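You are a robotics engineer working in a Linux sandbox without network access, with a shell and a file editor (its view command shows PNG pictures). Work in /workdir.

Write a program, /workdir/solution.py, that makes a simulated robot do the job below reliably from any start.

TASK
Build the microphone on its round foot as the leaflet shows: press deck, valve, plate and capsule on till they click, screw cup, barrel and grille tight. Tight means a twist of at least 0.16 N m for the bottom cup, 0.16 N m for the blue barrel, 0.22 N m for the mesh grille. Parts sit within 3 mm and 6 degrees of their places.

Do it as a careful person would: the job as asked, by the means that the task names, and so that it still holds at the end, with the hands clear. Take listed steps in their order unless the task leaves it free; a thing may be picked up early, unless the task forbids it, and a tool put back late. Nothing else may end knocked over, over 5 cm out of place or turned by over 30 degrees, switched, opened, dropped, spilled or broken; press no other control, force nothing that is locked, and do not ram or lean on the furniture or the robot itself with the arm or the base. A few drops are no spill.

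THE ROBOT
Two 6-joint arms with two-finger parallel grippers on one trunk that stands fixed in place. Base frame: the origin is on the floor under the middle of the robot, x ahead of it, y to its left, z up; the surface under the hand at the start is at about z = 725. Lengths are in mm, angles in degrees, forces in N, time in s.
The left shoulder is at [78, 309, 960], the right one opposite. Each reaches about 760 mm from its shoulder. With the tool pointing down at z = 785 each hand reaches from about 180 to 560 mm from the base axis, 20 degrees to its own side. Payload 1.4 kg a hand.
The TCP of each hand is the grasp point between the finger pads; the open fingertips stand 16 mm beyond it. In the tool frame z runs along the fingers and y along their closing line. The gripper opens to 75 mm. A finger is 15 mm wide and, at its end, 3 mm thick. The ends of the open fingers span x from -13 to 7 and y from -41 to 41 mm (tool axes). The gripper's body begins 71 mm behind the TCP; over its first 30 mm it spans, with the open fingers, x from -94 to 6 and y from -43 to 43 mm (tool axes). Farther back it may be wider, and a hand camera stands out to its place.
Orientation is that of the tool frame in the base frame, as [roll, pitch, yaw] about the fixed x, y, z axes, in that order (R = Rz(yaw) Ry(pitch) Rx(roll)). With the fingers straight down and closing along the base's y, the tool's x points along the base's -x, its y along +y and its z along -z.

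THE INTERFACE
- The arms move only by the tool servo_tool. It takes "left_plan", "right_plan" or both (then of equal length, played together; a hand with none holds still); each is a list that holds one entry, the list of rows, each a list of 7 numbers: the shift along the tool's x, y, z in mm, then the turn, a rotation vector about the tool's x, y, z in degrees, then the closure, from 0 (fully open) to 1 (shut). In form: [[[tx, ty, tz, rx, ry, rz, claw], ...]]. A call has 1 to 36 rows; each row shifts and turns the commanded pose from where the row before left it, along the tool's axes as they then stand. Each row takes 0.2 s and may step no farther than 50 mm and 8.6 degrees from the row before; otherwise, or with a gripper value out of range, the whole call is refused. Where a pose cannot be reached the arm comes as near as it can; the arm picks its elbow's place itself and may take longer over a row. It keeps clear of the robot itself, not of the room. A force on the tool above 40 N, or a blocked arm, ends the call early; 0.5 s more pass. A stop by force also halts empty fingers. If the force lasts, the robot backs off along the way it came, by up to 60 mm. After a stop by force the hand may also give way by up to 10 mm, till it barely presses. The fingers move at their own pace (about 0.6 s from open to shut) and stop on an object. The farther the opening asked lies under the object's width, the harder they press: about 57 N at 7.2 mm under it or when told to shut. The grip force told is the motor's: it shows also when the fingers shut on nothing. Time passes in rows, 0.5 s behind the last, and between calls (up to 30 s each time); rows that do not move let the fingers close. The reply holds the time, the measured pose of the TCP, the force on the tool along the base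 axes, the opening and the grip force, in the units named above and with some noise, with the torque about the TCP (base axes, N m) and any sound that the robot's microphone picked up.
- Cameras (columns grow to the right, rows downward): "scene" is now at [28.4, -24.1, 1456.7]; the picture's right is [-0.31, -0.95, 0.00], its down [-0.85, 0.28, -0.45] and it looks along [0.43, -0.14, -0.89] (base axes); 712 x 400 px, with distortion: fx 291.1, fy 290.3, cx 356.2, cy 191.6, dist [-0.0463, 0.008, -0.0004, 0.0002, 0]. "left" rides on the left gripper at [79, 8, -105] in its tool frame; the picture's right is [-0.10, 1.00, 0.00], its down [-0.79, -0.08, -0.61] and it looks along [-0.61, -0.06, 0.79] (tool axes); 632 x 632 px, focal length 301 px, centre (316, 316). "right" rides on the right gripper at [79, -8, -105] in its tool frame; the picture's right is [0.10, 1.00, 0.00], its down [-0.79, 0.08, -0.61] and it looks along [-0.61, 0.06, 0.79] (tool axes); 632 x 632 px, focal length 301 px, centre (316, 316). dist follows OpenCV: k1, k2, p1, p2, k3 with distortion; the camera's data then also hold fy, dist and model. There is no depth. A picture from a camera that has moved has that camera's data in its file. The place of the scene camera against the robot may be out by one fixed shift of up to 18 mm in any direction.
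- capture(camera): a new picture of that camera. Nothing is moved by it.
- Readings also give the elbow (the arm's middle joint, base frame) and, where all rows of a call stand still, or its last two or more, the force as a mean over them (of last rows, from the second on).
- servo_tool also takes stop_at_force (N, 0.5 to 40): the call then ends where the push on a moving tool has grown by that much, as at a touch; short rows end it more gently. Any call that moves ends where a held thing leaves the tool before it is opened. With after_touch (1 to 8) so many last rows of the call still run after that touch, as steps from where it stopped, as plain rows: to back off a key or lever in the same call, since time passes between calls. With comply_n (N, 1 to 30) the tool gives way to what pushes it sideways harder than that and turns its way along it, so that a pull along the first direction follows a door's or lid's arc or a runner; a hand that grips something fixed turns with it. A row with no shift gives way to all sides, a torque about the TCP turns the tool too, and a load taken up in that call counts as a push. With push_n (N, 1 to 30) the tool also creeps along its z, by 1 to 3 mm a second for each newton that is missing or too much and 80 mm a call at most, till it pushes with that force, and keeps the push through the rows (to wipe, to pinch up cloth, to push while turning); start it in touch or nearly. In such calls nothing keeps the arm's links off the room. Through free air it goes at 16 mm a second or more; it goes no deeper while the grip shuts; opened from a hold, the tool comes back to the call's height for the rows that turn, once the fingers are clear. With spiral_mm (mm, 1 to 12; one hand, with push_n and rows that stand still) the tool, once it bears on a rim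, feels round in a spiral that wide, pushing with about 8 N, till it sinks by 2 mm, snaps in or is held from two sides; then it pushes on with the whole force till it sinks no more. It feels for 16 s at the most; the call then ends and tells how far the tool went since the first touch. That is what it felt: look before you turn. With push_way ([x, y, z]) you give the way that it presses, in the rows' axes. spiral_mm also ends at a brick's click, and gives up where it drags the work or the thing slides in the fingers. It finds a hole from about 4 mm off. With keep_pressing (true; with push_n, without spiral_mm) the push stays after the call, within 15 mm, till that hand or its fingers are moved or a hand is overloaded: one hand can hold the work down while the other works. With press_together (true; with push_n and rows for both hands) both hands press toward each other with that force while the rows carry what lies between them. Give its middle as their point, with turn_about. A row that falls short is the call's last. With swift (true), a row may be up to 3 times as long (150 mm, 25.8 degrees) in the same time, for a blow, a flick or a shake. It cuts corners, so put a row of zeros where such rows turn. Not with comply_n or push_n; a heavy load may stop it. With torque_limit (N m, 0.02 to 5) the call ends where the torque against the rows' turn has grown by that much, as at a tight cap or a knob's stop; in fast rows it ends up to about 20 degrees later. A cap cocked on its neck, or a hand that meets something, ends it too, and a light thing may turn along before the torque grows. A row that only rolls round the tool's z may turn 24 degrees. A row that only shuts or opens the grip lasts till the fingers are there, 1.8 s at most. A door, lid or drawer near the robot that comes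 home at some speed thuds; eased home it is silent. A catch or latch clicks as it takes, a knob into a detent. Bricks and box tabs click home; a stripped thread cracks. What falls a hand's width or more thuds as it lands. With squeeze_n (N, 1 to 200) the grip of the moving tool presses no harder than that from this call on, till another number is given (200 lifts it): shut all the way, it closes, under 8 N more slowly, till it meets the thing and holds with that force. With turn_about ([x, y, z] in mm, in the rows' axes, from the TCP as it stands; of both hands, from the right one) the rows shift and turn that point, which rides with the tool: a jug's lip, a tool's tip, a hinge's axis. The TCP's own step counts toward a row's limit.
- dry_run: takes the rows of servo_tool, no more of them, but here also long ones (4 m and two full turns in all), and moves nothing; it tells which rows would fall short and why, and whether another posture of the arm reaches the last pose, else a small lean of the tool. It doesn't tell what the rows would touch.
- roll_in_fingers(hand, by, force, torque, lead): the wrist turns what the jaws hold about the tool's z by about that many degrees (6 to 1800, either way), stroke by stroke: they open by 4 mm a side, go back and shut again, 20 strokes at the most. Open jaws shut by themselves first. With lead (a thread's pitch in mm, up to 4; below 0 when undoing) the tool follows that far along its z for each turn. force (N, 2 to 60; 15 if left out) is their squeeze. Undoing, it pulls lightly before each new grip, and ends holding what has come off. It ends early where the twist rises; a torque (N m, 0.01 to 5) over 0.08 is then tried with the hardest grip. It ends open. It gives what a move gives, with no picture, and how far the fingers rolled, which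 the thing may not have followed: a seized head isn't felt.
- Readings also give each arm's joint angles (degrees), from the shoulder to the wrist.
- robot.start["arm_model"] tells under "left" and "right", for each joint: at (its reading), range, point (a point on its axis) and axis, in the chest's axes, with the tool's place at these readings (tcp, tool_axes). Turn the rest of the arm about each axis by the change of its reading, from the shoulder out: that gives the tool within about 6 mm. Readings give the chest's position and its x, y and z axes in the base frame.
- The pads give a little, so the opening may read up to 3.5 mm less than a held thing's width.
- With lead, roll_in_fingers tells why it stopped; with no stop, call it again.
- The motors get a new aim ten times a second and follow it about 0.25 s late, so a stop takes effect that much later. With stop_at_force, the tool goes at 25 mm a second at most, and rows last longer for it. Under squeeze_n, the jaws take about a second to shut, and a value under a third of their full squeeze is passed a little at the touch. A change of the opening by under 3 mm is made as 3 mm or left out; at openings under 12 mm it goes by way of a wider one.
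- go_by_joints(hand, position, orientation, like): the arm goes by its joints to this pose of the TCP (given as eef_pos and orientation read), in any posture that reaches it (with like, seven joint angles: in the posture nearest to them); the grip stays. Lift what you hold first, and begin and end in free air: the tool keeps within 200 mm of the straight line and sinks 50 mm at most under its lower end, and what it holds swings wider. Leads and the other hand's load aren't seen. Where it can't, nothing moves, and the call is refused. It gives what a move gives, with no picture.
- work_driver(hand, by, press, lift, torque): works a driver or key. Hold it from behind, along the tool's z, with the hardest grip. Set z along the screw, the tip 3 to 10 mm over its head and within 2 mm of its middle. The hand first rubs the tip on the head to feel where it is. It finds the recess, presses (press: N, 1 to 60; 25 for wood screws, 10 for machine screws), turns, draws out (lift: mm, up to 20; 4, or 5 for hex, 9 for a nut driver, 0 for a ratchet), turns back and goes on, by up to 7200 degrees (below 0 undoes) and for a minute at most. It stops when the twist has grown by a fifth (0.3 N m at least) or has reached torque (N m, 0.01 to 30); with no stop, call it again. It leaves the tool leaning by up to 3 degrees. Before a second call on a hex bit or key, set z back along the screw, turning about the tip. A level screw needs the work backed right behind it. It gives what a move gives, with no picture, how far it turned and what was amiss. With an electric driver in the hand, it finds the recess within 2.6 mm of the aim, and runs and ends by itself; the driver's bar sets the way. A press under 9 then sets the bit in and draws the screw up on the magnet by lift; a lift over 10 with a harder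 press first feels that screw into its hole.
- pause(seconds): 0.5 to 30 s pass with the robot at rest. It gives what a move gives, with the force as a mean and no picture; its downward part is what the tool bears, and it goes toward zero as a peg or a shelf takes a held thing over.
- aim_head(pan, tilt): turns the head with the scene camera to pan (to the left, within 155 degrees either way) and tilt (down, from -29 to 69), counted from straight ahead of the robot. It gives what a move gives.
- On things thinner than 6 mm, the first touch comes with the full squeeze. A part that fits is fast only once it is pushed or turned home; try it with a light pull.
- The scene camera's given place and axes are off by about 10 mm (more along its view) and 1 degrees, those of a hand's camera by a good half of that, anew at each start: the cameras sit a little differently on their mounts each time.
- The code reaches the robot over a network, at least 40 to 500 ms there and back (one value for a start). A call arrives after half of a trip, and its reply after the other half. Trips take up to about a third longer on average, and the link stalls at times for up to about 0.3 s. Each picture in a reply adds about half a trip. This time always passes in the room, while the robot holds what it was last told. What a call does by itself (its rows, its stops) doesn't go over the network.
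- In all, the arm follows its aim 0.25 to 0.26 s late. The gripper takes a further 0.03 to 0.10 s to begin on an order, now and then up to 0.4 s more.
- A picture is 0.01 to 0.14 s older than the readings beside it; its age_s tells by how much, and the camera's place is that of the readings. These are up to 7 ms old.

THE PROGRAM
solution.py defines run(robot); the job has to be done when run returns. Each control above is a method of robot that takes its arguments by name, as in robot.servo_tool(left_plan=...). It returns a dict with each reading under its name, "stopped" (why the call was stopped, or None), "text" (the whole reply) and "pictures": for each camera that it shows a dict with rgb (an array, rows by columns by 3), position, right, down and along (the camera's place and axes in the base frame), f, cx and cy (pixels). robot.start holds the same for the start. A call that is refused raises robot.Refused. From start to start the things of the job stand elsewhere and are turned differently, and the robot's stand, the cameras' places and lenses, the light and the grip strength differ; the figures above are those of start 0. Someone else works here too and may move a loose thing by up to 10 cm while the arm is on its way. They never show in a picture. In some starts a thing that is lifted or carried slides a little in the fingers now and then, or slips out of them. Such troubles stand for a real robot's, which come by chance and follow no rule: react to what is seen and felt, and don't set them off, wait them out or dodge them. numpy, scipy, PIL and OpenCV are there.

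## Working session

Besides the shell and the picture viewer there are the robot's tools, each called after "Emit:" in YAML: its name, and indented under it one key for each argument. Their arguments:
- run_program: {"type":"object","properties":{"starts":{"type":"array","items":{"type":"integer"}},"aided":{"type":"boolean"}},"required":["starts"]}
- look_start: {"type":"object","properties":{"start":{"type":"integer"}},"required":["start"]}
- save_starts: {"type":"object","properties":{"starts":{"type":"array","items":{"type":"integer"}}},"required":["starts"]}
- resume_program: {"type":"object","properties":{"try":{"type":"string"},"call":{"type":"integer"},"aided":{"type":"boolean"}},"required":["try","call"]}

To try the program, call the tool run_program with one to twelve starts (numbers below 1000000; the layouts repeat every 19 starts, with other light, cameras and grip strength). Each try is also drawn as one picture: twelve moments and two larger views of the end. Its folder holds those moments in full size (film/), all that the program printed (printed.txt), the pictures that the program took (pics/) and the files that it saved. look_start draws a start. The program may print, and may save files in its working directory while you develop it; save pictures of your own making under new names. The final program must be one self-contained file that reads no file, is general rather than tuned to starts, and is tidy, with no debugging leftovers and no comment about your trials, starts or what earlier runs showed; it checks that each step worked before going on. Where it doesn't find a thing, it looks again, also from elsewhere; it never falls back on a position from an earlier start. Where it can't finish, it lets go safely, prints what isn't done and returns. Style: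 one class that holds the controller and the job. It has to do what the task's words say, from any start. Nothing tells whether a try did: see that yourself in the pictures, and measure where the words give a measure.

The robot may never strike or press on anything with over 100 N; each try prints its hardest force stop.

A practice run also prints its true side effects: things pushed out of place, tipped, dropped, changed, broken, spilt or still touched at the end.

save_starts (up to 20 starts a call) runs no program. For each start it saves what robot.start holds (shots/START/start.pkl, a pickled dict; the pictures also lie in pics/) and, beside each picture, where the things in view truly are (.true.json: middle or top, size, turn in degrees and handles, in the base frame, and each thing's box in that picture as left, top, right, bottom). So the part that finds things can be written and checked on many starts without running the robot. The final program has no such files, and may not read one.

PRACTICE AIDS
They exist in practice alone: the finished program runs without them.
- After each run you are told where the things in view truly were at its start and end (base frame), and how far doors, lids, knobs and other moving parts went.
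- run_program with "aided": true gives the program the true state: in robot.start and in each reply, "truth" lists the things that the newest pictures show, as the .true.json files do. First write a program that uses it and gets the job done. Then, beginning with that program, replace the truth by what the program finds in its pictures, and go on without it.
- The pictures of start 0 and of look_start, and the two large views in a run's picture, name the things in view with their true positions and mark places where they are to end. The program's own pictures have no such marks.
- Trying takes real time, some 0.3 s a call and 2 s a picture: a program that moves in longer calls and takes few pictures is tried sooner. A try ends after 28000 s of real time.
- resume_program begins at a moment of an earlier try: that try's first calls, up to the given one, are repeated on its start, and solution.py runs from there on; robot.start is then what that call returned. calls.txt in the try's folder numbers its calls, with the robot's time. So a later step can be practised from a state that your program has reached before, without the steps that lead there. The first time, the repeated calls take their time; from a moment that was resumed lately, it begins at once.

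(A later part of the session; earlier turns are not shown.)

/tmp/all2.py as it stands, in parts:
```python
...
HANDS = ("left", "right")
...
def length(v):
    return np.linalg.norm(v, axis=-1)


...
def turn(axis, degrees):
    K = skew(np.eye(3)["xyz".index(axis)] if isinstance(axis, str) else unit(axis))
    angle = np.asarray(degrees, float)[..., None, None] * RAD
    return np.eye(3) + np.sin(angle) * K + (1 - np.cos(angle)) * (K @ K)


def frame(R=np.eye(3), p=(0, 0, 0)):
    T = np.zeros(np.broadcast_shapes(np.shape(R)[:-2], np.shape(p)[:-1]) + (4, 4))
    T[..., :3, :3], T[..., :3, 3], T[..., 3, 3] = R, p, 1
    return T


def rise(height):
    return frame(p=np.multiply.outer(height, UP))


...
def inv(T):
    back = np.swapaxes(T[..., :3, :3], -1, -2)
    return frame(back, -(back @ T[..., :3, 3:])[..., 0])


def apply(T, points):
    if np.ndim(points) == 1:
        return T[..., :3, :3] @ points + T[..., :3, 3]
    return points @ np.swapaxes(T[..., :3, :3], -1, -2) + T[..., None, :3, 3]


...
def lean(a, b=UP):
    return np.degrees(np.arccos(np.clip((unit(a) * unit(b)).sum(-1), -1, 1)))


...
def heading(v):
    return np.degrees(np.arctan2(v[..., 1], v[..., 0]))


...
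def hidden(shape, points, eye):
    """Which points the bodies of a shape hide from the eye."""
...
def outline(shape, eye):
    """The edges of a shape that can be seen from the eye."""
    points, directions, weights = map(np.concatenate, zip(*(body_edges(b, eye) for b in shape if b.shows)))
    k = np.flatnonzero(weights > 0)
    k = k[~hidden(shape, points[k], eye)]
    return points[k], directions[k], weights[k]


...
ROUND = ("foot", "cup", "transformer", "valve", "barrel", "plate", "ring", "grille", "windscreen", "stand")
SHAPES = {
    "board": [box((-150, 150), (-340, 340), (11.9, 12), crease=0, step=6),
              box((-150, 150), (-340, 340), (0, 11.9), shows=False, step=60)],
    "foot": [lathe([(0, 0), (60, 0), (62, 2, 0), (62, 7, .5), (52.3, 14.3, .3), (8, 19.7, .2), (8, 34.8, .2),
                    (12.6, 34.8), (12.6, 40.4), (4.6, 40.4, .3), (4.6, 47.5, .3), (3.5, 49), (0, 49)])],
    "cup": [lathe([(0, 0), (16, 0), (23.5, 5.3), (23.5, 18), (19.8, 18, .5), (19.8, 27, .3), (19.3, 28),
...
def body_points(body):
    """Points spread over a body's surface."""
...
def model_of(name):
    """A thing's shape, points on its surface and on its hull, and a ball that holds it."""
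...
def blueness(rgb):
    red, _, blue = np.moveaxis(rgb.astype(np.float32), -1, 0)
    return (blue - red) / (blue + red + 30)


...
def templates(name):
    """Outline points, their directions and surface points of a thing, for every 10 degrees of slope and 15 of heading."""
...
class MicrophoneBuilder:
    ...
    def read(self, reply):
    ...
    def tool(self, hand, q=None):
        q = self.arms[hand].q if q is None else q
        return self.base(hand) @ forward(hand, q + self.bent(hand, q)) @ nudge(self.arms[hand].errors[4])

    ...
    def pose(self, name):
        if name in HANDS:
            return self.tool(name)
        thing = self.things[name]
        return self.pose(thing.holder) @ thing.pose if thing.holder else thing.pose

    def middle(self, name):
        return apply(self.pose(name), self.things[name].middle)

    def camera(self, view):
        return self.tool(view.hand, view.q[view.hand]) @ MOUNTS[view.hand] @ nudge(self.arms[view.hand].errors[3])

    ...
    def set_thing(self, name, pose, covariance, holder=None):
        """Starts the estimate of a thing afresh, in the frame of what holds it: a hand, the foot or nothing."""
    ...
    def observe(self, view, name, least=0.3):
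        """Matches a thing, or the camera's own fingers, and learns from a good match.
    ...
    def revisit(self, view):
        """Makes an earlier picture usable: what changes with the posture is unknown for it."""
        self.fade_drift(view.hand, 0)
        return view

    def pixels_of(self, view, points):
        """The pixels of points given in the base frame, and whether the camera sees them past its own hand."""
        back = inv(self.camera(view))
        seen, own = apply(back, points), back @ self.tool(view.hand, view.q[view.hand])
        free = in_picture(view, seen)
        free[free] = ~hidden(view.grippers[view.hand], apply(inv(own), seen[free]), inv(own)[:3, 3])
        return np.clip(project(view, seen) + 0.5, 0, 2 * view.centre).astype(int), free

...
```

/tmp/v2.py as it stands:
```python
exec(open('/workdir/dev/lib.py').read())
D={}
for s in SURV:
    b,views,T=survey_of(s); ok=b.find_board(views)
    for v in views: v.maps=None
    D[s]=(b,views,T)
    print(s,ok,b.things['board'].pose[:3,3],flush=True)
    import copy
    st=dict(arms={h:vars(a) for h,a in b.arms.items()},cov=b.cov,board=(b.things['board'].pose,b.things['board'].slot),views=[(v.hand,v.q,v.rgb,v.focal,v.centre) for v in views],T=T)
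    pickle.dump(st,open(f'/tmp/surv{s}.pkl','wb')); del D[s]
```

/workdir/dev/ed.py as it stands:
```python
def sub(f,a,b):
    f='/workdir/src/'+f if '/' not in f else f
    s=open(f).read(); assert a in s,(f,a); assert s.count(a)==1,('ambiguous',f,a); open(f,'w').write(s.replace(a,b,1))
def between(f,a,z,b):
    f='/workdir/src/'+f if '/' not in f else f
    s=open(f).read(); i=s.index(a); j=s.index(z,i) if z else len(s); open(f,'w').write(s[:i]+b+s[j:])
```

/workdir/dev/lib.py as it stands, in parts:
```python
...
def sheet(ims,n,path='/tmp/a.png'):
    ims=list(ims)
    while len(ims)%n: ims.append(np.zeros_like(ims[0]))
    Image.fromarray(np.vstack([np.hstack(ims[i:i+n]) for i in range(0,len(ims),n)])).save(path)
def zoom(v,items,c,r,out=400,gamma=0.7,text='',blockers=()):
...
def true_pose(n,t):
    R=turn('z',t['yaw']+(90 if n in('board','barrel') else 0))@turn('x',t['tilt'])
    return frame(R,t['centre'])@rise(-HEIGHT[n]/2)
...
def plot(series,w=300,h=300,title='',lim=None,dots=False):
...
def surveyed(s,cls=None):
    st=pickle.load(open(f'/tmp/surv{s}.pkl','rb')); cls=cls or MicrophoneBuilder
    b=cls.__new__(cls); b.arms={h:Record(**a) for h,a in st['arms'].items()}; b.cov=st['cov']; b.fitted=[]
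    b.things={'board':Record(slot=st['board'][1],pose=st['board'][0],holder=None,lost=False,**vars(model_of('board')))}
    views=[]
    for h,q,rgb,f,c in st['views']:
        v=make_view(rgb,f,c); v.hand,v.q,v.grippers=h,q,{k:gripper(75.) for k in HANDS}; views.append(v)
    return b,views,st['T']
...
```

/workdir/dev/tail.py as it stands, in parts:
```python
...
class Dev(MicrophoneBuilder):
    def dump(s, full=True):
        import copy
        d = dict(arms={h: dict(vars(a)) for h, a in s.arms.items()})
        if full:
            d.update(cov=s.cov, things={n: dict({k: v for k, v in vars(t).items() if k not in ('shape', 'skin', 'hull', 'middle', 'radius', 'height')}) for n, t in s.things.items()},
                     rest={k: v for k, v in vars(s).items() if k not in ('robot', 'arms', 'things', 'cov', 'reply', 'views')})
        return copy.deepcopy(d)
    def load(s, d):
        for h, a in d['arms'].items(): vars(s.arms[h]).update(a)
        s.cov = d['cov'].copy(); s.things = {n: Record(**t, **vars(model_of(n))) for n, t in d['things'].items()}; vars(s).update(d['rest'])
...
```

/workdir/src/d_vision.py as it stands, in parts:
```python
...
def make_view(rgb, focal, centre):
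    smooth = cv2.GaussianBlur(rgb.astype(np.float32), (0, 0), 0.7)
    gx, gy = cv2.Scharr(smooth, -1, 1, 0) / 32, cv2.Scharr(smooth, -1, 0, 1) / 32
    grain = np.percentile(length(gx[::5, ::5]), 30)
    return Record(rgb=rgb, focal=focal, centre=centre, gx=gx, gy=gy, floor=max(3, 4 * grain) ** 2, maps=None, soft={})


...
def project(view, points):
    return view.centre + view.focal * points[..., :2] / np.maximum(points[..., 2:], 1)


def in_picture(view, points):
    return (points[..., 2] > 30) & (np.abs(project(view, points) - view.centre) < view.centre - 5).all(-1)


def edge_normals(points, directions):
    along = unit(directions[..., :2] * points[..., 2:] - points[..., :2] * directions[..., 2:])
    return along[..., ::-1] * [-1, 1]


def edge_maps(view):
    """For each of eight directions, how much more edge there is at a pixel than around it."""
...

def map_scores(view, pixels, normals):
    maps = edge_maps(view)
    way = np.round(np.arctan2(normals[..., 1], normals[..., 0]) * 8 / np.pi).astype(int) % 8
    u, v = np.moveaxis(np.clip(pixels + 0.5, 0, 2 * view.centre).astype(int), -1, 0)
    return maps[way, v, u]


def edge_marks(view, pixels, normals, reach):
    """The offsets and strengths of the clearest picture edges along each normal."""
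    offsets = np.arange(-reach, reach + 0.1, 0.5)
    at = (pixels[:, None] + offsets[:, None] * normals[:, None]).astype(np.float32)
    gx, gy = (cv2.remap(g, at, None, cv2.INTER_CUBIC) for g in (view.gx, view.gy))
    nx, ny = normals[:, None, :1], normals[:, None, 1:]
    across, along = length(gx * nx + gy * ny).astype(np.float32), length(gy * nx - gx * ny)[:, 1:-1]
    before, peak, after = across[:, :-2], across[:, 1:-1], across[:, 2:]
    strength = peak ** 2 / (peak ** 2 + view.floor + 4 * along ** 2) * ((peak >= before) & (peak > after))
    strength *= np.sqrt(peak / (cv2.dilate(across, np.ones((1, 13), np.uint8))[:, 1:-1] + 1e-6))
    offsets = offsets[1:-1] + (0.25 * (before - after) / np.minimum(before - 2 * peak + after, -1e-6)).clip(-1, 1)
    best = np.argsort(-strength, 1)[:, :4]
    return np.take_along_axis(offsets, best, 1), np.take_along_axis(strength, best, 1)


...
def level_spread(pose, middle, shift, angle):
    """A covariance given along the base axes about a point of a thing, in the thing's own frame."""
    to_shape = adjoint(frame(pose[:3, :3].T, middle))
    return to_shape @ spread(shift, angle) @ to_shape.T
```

```bash
cd /workdir; cat > /tmp/k1.py <<'E'
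exec(open('/workdir/dev/lib.py').read())
names='foot barrel grille windscreen cup ring deck plate rack card transformer capsule valve'.split(); D={n:[] for n in names+['bg']}
for s in range(16):
    b,views,T=surveyed(s); E,P=pickle.load(open(f'/tmp/gt{s}.pkl','rb'))
    for h in HANDS: b.arms[h].errors=E[h]
    for v in views:
        bl=blueness(v.rgb); m=bl>np.median(bl[bl>.03])*.7; ref=np.median(v.rgb[m],0)+10
        if s in (0,9,13) and v is views[1]: print(s,ref)
        im=np.log((cv2.blur(v.rgb,(3,3))+10.)/ref); F=np.dstack([im[...,0]-im[...,1],im[...,2]-im[...,1],im[...,1]])
        g=np.mgrid[230:670:25,-340:340:25,730:731].reshape(3,-1).T; px,fr=b.pixels_of(v,g); D['bg'].append(F[px[fr,1],px[fr,0]])
        for n in names:
            m=model_of(n); eye=apply(inv(P[n]),b.camera(v)[:3,3])-m.middle
            if length(eye)>380: continue
            f=templates(n)[int(round(lean(eye)/10)),int(round(heading(eye)/15))%24,2]; px,fr=b.pixels_of(v,apply(P[n],f.astype(float)))
            if fr.all(): D[n].append(F[px[:,1],px[:,0]])
ims=[]
for n in D:
    X=np.vstack(D[n]); M=np.array([np.median(x,0) for x in D[n] if len(x)]); print(f'{n:12s}',np.median(X,0),'px sd',(np.percentile(X,84,0)-np.percentile(X,16,0))/2,'view-med range',np.percentile(M,3,0),np.percentile(M,97,0))
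    X=X[::len(X)//500+1]
    ims+=[plot([X[:,[0,1]]],230,230,n,((-.3,-1.6),(1.8,.3)),True),plot([X[:,[0,2]]],230,230,'L',((-.3,-2),(1.8,1.2)),True)]
sheet(ims,8); pickle.dump(D,open('/tmp/colours.pkl','wb'))
E
python /tmp/k1.py
```

```text
0 [ 85. 111. 128.]
9 [124. 157. 176.]
13 [ 99. 122. 138.]
foot         [ 0.29 -0.18 -0.72] px sd [0.02 0.03 0.29] view-med range [ 0.27 -0.2  -0.96] [ 0.3  -0.16 -0.53]
barrel       [ 0.1  -0.08 -0.39] px sd [0.05 0.04 0.27] view-med range [ 0.07 -0.1  -0.71] [ 0.14 -0.05 -0.16]
grille       [ 0.32 -0.27 -0.21] px sd [0.05 0.07 0.29] view-med range [ 0.28 -0.33 -0.56] [ 0.35 -0.22 -0.04]
windscreen   [ 0.53 -1.31  0.21] px sd [0.03 0.06 0.18] view-med range [ 0.47 -1.34  0.05] [ 0.55 -1.1   0.39]
cup          [ 0.31 -0.28 -0.2 ] px sd [0.04 0.05 0.34] view-med range [ 0.26 -0.33 -0.49] [ 0.34 -0.21  0.47]
ring         [ 0.73 -0.04 -0.72] px sd [0.54 0.06 0.42] view-med range [ 0.59 -0.07 -1.03] [ 0.89 -0.   -0.49]
deck         [ 0.32 -0.29 -0.57] px sd [0.13 0.06 0.71] view-med range [ 0.31 -0.32 -1.04] [ 0.34 -0.27 -0.25]
plate        [ 0.29 -0.19 -0.92] px sd [0.02 0.03 0.37] view-med range [ 0.27 -0.23 -1.29] [ 0.32 -0.16 -0.31]
rack         [ 0.28 -0.24 -0.09] px sd [0.05 0.07 0.47] view-med range [ 0.27 -0.28 -0.64] [ 0.3  -0.22  0.17]
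card         [-0.11 -0.43 -0.46] px sd [0.38 0.16 0.3 ] view-med range [-0.39 -0.58 -0.89] [ 0.2  -0.29 -0.05]
transformer  [ 0.65 -0.61 -0.46] px sd [0.21 0.21 0.4 ] view-med range [ 0.38 -0.7  -0.88] [ 0.73 -0.46  0.05]
capsule      [ 0.44 -0.73 -0.16] px sd [0.13 0.39 0.51] view-med range [ 0.27 -1.   -0.66] [ 0.53 -0.33  0.66]
valve        [ 0.23 -0.17 -0.62] px sd [0.09 0.08 0.36] view-med range [ 0.17 -0.22 -1.01] [ 0.26 -0.13 -0.31]
bg           [ 0.02 -0.02  0.01] px sd [0.21 0.23 0.27] view-med range [-0.   -0.42 -0.14] [0.39 0.   0.13]
```

View /tmp/a.png

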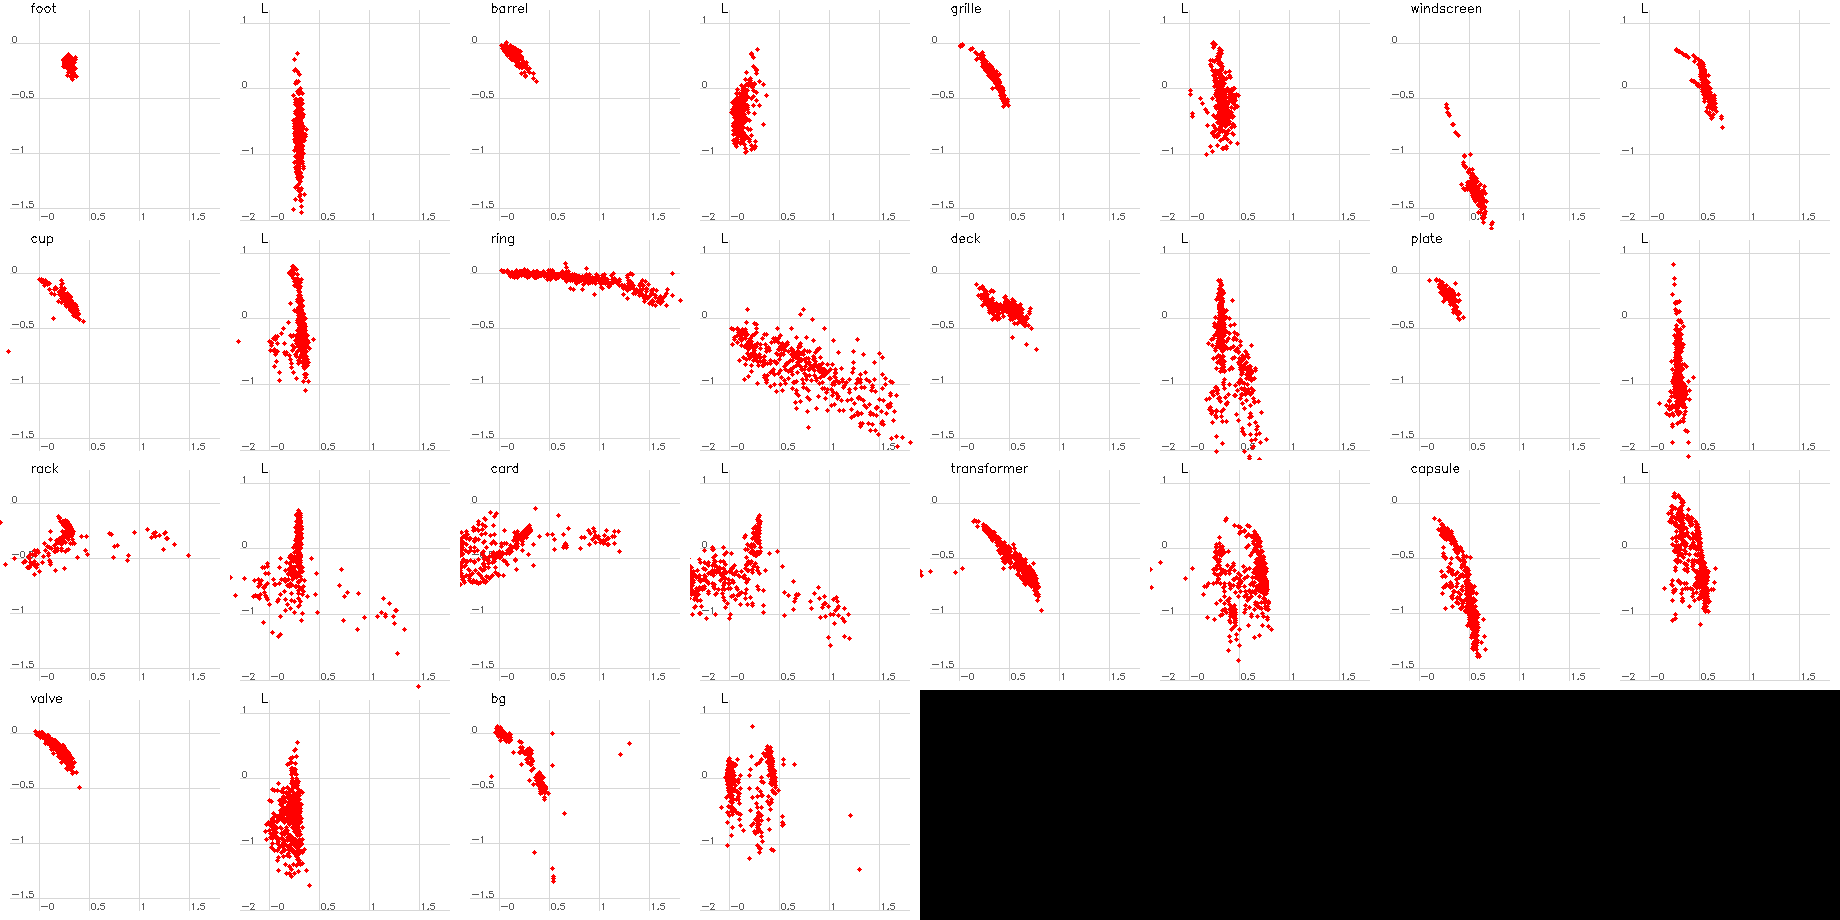

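```bash
cd /workdir; cat > src/e_search.py <<'E'


# ---------------------------------------------------------------- searching pictures for things

# Colours against the board's blue: means and deviations of log red/green, log blue/green and log brightness.
COLOURS = {"board": ((0.02, -0.02, -0.1), (0.04, 0.04, 0.4)), "table": ((0.42, -0.47, 0.1), (0.045, 0.08, 0.45)),
           "black": ((0.29, -0.19, -0.95), (0.04, 0.05, 0.35)), "grey": ((0.3, -0.26, -0.1), (0.04, 0.06, 0.45)),
           "blue": ((0.11, -0.09, -0.45), (0.05, 0.04, 0.25)), "yellow": ((0.54, -1.3, 0.15), (0.07, 0.17, 0.3)),
           "red": ((1.1, -0.1, -1.0), (0.35, 0.1, 0.45)), "green": ((-0.3, -0.52, -0.55), (0.18, 0.12, 0.35)),
           "copper": ((0.68, -0.68, -0.4), (0.08, 0.11, 0.4)), "gold": ((0.5, -0.98, -0.2), (0.07, 0.2, 0.5)),
           "brown": ((0.55, -0.38, -1.1), (0.08, 0.06, 0.4)), "glass": ((0.22, -0.16, -0.65), (0.07, 0.06, 0.35))}

# The things in the order of the search: their colours, and how far from upright they may rest on a flat top.
LOOKS = {"foot": (["black"], [0]), "ring": (["red"], [0]), "windscreen": (["yellow"], [0, 0, 90, 180]),
         "card": (["green"], [0]), "transformer": (["copper"], [0, 0, 90, 180]), "capsule": (["gold"], [98]),
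         "barrel": (["blue"], [0, 90, 90, 90]), "plate": (["black"], [0, 0, 155]), "rack": (["grey"], [0]),
         "cup": (["grey"], [0, 0, 90, 180]), "deck": (["grey", "brown"], [0, 0, 0, 90]),
         "grille": (["grey"], [0, 90, 90, 90]), "stand": (["grey"], [0]), "valve": (["glass"], [0, 90, 90, 90])}


def colour_odds(view, colours):
    """How likely each pixel is to show one of the colours and not the board or the table."""
    def density(colour):
        mean, deviation = np.float32(COLOURS[colour])
        return np.exp(-0.5 * (((view.hues - mean) / deviation) ** 2).sum(-1)) / np.sqrt(deviation.prod())
    own = sum(map(density, colours))
    return own / (own + density("board") + density("table") + 2)


@lru_cache(maxsize=None)
def templates(name):
    """A thing's outline, its directions and points within it, for every 10 degrees of slope and 15 of heading."""
    thing, table = model_of(name), np.zeros((19, 24, 3, 48, 3), np.float32)
    shares = (np.arange(48) + 0.5) / 48
    screen = np.random.default_rng(0).uniform(-1, 1, (600, 3)) * [thing.radius, thing.radius, 0]
    for i, j in np.ndindex(table.shape[:2]):
        if j and name in ROUND:
            table[i, j] = table[i, 0] @ turn("z", 15 * j).T
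            continue
        R = turn("z", 15 * j) @ turn("y", 10 * i + 0.5)
        eye, inside = thing.middle + 280 * R[:, 2], thing.middle + screen @ R.T
        points, directions, weights = outline(thing.shape, eye)
        k = np.searchsorted(np.cumsum(weights), shares * weights.sum())
        inside = np.r_[inside[hidden(thing.shape, inside + 0.3 * (inside - eye), eye)], [thing.middle]]
        table[i, j] = points[k], directions[k], np.resize(inside, (48, 3))
    return table


def soft_edges(view, blur):
    """The view's edge maps, blurred for a search."""
    if blur not in view.soft:
        view.soft[blur] = np.array([cv2.GaussianBlur(m, (0, 0), blur) for m in edge_maps(view)], np.float16)
    return view.soft[blur]


def pixel_indices(view, points):
    """The rows and columns of the pixels that show points given in the camera's frame."""
    return tuple(np.moveaxis(np.clip(project(view, points) + 0.5, 0, 2 * view.centre).astype(int), -1, 0)[::-1])


def template_scores(view, name, poses, blur):
    """Sums of the edge strength and the colour that a thing meets at many poses, each with its weight."""
    totals = np.zeros((4, len(poses)))
    centres = apply(poses, model_of(name).middle)
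    k = np.flatnonzero(in_picture(view, centres) & (length(centres) < 500))
    poses, eyes = poses[k].astype(np.float32), -(centres[k, None] @ poses[k, :3, :3])[:, 0]
    rows = templates(name)[np.round(lean(eyes) / 10).astype(int), np.round(heading(eyes) / 15).astype(int) % 24]
    points = apply(poses, rows[:, 0])
    normals = edge_normals(points, rows[:, 1] @ np.swapaxes(poses[:, :3, :3], 1, 2))
    edge, face = pixel_indices(view, points), pixel_indices(view, apply(poses, rows[:, 2, ::2]))
    strengths = soft_edges(view, blur)[(edge_ways(normals), *edge)] * view.open[edge] * np.hypot(1, blur / 1.6)
    sums = strengths, view.open[edge], view.odds[face] * view.open[face], view.open[face]
    totals[:, k] = [values.mean(1) * np.minimum(1, (280 / length(eyes)) ** 3) for values in sums]
    return totals
E
cat > src/m_find.py <<'E'

    def cover(self, view, shape, pose):
        """Leaves what a shape covers in a view out of searches."""
        seen = inv(self.camera(view)) @ pose
        for body in shape:
            points = apply(seen, body_points(body))
            pixels = project(view, points[points[:, 2] > 10]).clip(-3000, 3000).astype(np.int32)
            if len(pixels) > 2 and not body.clear:
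                cv2.fillConvexPoly(view.open, cv2.convexHull(pixels), 0)
                cv2.polylines(view.open, [cv2.convexHull(pixels)], True, 0, 3)

    def prepare(self, view, name):
        """Marks the pixels that may show a thing: they have its colours and show nothing known."""
        view.open = np.pad(np.ones((2 * view.centre - 9).astype(int)[::-1], np.uint8), 5)
        for hand in HANDS:
            self.cover(view, view.grippers[hand], self.tool(hand, view.q[hand]))
        for other, thing in self.things.items():
            if other not in (name, "board") and not thing.lost:
                self.cover(view, thing.shape, self.pose(other))
        if view.hues is None:
            smooth = cv2.blur(view.rgb, (3, 3)).astype(np.float32) + 10
            pixels, free = self.pixels_of(view, apply(self.pose("board"), np.mgrid[-140:141:20, -330:331:20, 12:13].T))
            board = smooth[pixels[free][:, 1], pixels[free][:, 0]]
            arm = self.arms[view.hand]
            arm.blue = np.median(board, 0) if len(board) > 40 else arm.blue
            view.hues = np.log(smooth / arm.blue) @ np.float32([[1, 0, 0], [-1, -1, 1], [0, 1, 0]])
        view.odds = colour_odds(view, LOOKS[name][0])

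    def at_rest(self, name, states):
        """Resting poses from x, y, heading, tilt, roll and the tip over the board's edge; and which are near that edge."""
        thing, board = model_of(name), self.pose("board")
        x, y, yaw, tilt, roll, tip = states.T
        local = apply(inv(board), np.c_[x, y, 0 * x])[:, :2]
        beyond = np.abs(local) - [150, 340]
        outward = heading(np.sign(local) * (beyond == beyond.max(1)[:, None])) + heading(board[:3, 0])
        at_edge = np.abs(beyond.max(1)) < thing.radius
        R = (turn("z", outward) @ turn("y", tip.clip(0, 50) * at_edge) @ turn("z", yaw - outward)
             @ turn("x", tilt) @ turn("z", roll * (tilt == 90) * (name == "deck")))
        poses = frame(R, np.c_[x, y, 0 * x] - R @ thing.middle)
        hull = apply(inv(board) @ poses, thing.hull)
        floor = 12 * (1 - (np.abs(hull[..., :2]) - [150, 340]).max(-1) / 2).clip(0, 1)
        return rise((floor - hull[..., 2]).max(1)) @ poses, at_edge

    def likeliest(self, name, views, spots):
        """The resting pose near the spots that fits the views best, found by rounds of random tries."""
        random, thing = np.random.default_rng(0), model_of(name)
        backs = [inv(self.camera(view)) for view in views]
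        evidence, count, window = -1, 0.3, (int(0.6 * thing.radius) + 30 * (name == "ring") + 5,) * 2
        for view, back in zip(views, backs):
            pixels = pixel_indices(view, apply(back, spots))
            evidence += np.log(cv2.blur(view.odds * view.open, window)[pixels] + 0.02) * view.open[pixels]
            count += view.open[pixels]
        odds, n = np.exp(2.5 * evidence / count), 6000
        states = np.c_[spots[random.choice(len(spots), n, p=odds / odds.sum()), :2] + random.normal(0, 5, (n, 2)),
                       random.uniform(0, 360, n), random.choice(LOOKS[name][1], n), random.uniform(0, 360, n),
                       random.uniform(-45, 45, n)]
        for stage, size in enumerate((5, 3, 2, 1.5, 1, 0.7, 0)):
            poses, at_edge = self.at_rest(name, states)
            edges, edge_weight, colour, colour_weight = sum(
                template_scores(view, name, back @ poses, 2.5 if stage < 3 else 1) for view, back in zip(views, backs))
            scores = edges / (edge_weight + 0.3) + 0.25 * colour / (colour_weight + 0.3) - 0.015 * at_edge * (states[:, 5] > 0)
            order = np.argsort(-scores)
            if not size:
                return Record(pose=poses[order[0]], at_edge=at_edge[order[0]], score=scores[order[0]])
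            kinds = np.unique(np.round(states[order, :4] / [14, 14, 90, 30]), axis=0, return_index=True)[1]
            best = states[order[np.sort(kinds)[:100 // 2 ** stage + 3]]]
            tries = random.normal(0, size, (1200 // len(best), *best.shape)) * ([1, 1, 0, 0, 0, 0] + np.array([0, 0, 70, 0, 70, 70]) / thing.radius)
            states = np.r_[best, (best + tries).reshape(-1, 6)]

    def find(self, name, views, spots):
        """Searches the views for a thing that rests near the spots; True if one of them confirms it."""
        for view in views:
            self.prepare(view, name)
        found = self.likeliest(name, views, spots)
        firm = found.pose[2, 2] > 0.999 and not found.at_edge
        self.set_thing(name, found.pose, level_spread(found.pose, model_of(name).middle, [2.5, 2.5, 0.4 if firm else 1.5],
                                                      [0.5, 0.5, 4] if firm else 4))
        self.last_score = found.score
        near = sorted(views, key=lambda view: length(self.middle(name) - self.camera(view)[:3, 3]))[:6]
        self.things[name].lost = not any([self.observe(self.revisit(view), name) for view in near])
        return not self.things[name].lost
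E
cat > /tmp/e7.py <<'E'
exec(open('/workdir/dev/ed.py').read())
sub('d_vision.py','maps=None, soft={})','maps=None, soft={}, hues=None)')
between('d_vision.py','def map_scores','def edge_marks','''def edge_ways(normals):
    return np.round(heading(normals) / 22.5).astype(int) % 8


def map_scores(view, pixels, normals):
    u, v = np.moveaxis(np.clip(pixels + 0.5, 0, 2 * view.centre).astype(int), -1, 0)
    return edge_maps(view)[edge_ways(normals), v, u]


''')
E
python /tmp/e7.py; python /tmp/v2.py >/dev/null; cat > /tmp/d1.py <<'E'
exec(open('/workdir/dev/lib.py').read())
for s in map(int,sys.argv[1:]):
    b,views,T=surveyed(s); t0=time.time(); B=b.pose('board'); off=B@inv(true_pose('board',T['board']))
    spots=np.mgrid[200:730:6,-375:376:6,748:749].reshape(3,-1).T+[0,B[1,3],0]
    out=[]; ims=[]; S=[]
    for n in LOOKS:
        ok=b.find(n,views,spots); S.append(b.last_score)
    off=b.pose('board')@inv(true_pose('board',T['board']))
    for n,sc in zip(LOOKS,S):
        e=length(b.middle(n)-apply(off,np.array(T[n]['centre']))) if n in T else -1
        out.append(f"{n[:2]}{sc*100:.0f}"+('!' if b.things[n].lost else '')+(f" E{e:.0f}" if e>5 else '')+(f" T{lean(b.pose(n)[:3,2]):.0f}/{T[n]['tilt']}" if n in T and abs(lean(b.pose(n)[:3,2])-T[n]['tilt'])>6 else ''))
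        pr=b.middle(n)+np.array([(0,0,0),(1,0,0),(-1,0,0),(0,1,0),(0,-1,0)])*b.things[n].radius*.7
        v=min(views,key=lambda v:length(b.middle(n)-b.camera(v)[:3,3])-150*b.pixels_of(v,pr)[1].sum()); back=inv(b.camera(v)); p=apply(back,b.middle(n))
        ims.append(zoom(v,[(SHAPES[n],back@b.pose(n))],project(v,p),(b.things[n].radius+6)*v.focal/p[2],130,text=f'{s} {n[:5]}'))
    print(s,'%.0fs'%(time.time()-t0),' '.join(out),flush=True); pickle.dump(ims,open(f'/tmp/ims{s}.pkl','wb'))
E
export OMP_NUM_THREADS=1; python /tmp/d1.py 0 1 2 3 4 5 6 7 17 & python /tmp/d1.py 8 9 10 11 12 13 14 15; wait
```

```text
0 37s fo40 ri30 wi30 ca19 tr42 ca29 ba34 pl40 ra24 cu33 de38 gr25 E529 T44/90 st47 va28
8 38s fo38 ri30 wi33 E5 ca25 tr42 T176/0 ca33 ba27 pl47 ra27 cu31 de34 gr32 st52 va25
9 34s fo33 ri22 wi25 E7 ca26 tr42 T176/0 ca20 ba24 E5 pl37 ra23! cu32 de34 gr24 st50 va26
1 36s fo40 ri32 wi30 E6 ca23 tr47 ca33 ba28 pl42 ra22 cu36 de35 gr24 E403 T37/102 st50 va28
10 34s fo40 ri32 wi23 E7 ca24 tr38 T179/0 ca30 ba24 E5 pl44 ra22 cu31 de33 gr22 st48 va28
2 34s fo37 ri33 wi31 ca27 tr40 ca34 ba23 E23 T101/82 pl40 ra25 cu34 de36 gr23 E602 T39/90 st23 va27 E5
3 31s fo32 ri31 wi34 ca20 E113 tr27 T179/0 ca27 ba25 T89/99 pl40 ra28 cu24 E7 T177/0 de26 E6 gr25 E474 T44/0 st41 va24
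11 32s fo42 ri35 wi19 E8 ca25 tr35 T179/0 ca23 ba28 pl46 ra22 cu32 de33 gr26 E483 T41/90 st48 va29
4 31s fo38 ri32 wi27 E5 ca25 tr37 T180/0 ca33 ba11! E49 T0/90 pl37 ra23 cu31 de35 gr29 st47 va27
12 34s fo40 ri33 wi29 E6 ca25 tr37 T179/0 ca26 ba33 pl44 ra23 cu34 de37 gr25 st36 va22! E472 T90/0
5 35s fo38 ri29 wi31 ca29 tr40 ca24 ba34 pl46 ra22 cu29 de34 gr25 E453 st44 va26
13 35s fo36 ri31 wi30 ca20 tr27 E6 T179/0 ca32 ba27 E24 T83/90 pl43 ra23 cu25 de24 E394 T88/0 gr24 E535 st42 va25
6 35s fo40 ri32 wi32 E5 ca24 tr40 T179/0 ca32 ba26 E5 pl39 ra33 cu35 de38 gr33 st51 va26 E6 T99/90
14 31s fo40 ri33 wi32 E6 ca21 tr38 T178/0 ca32 ba34 pl45 ra22! cu33 de35 gr27 E579 T42/90 st51 va27 T98/90
15 35s fo44 ri33 wi50 ca25 tr40 ca28 ba30 E5 pl44 ra24 cu30 de34 gr27 E490 T42/90 st50 va28 E5
7 36s fo39 ri32 wi49 ca17 tr39 ca30 ba25 E22 T98/85 pl38 ra24! cu34 de33 gr25 E504 T44/90 st52 va29
17 32s fo41 ri33 wi37 ca23 tr44 T178/0 ca34 ba30 pl37 ra24 cu32 de34 gr26 E532 T44/90 st48 va27
```

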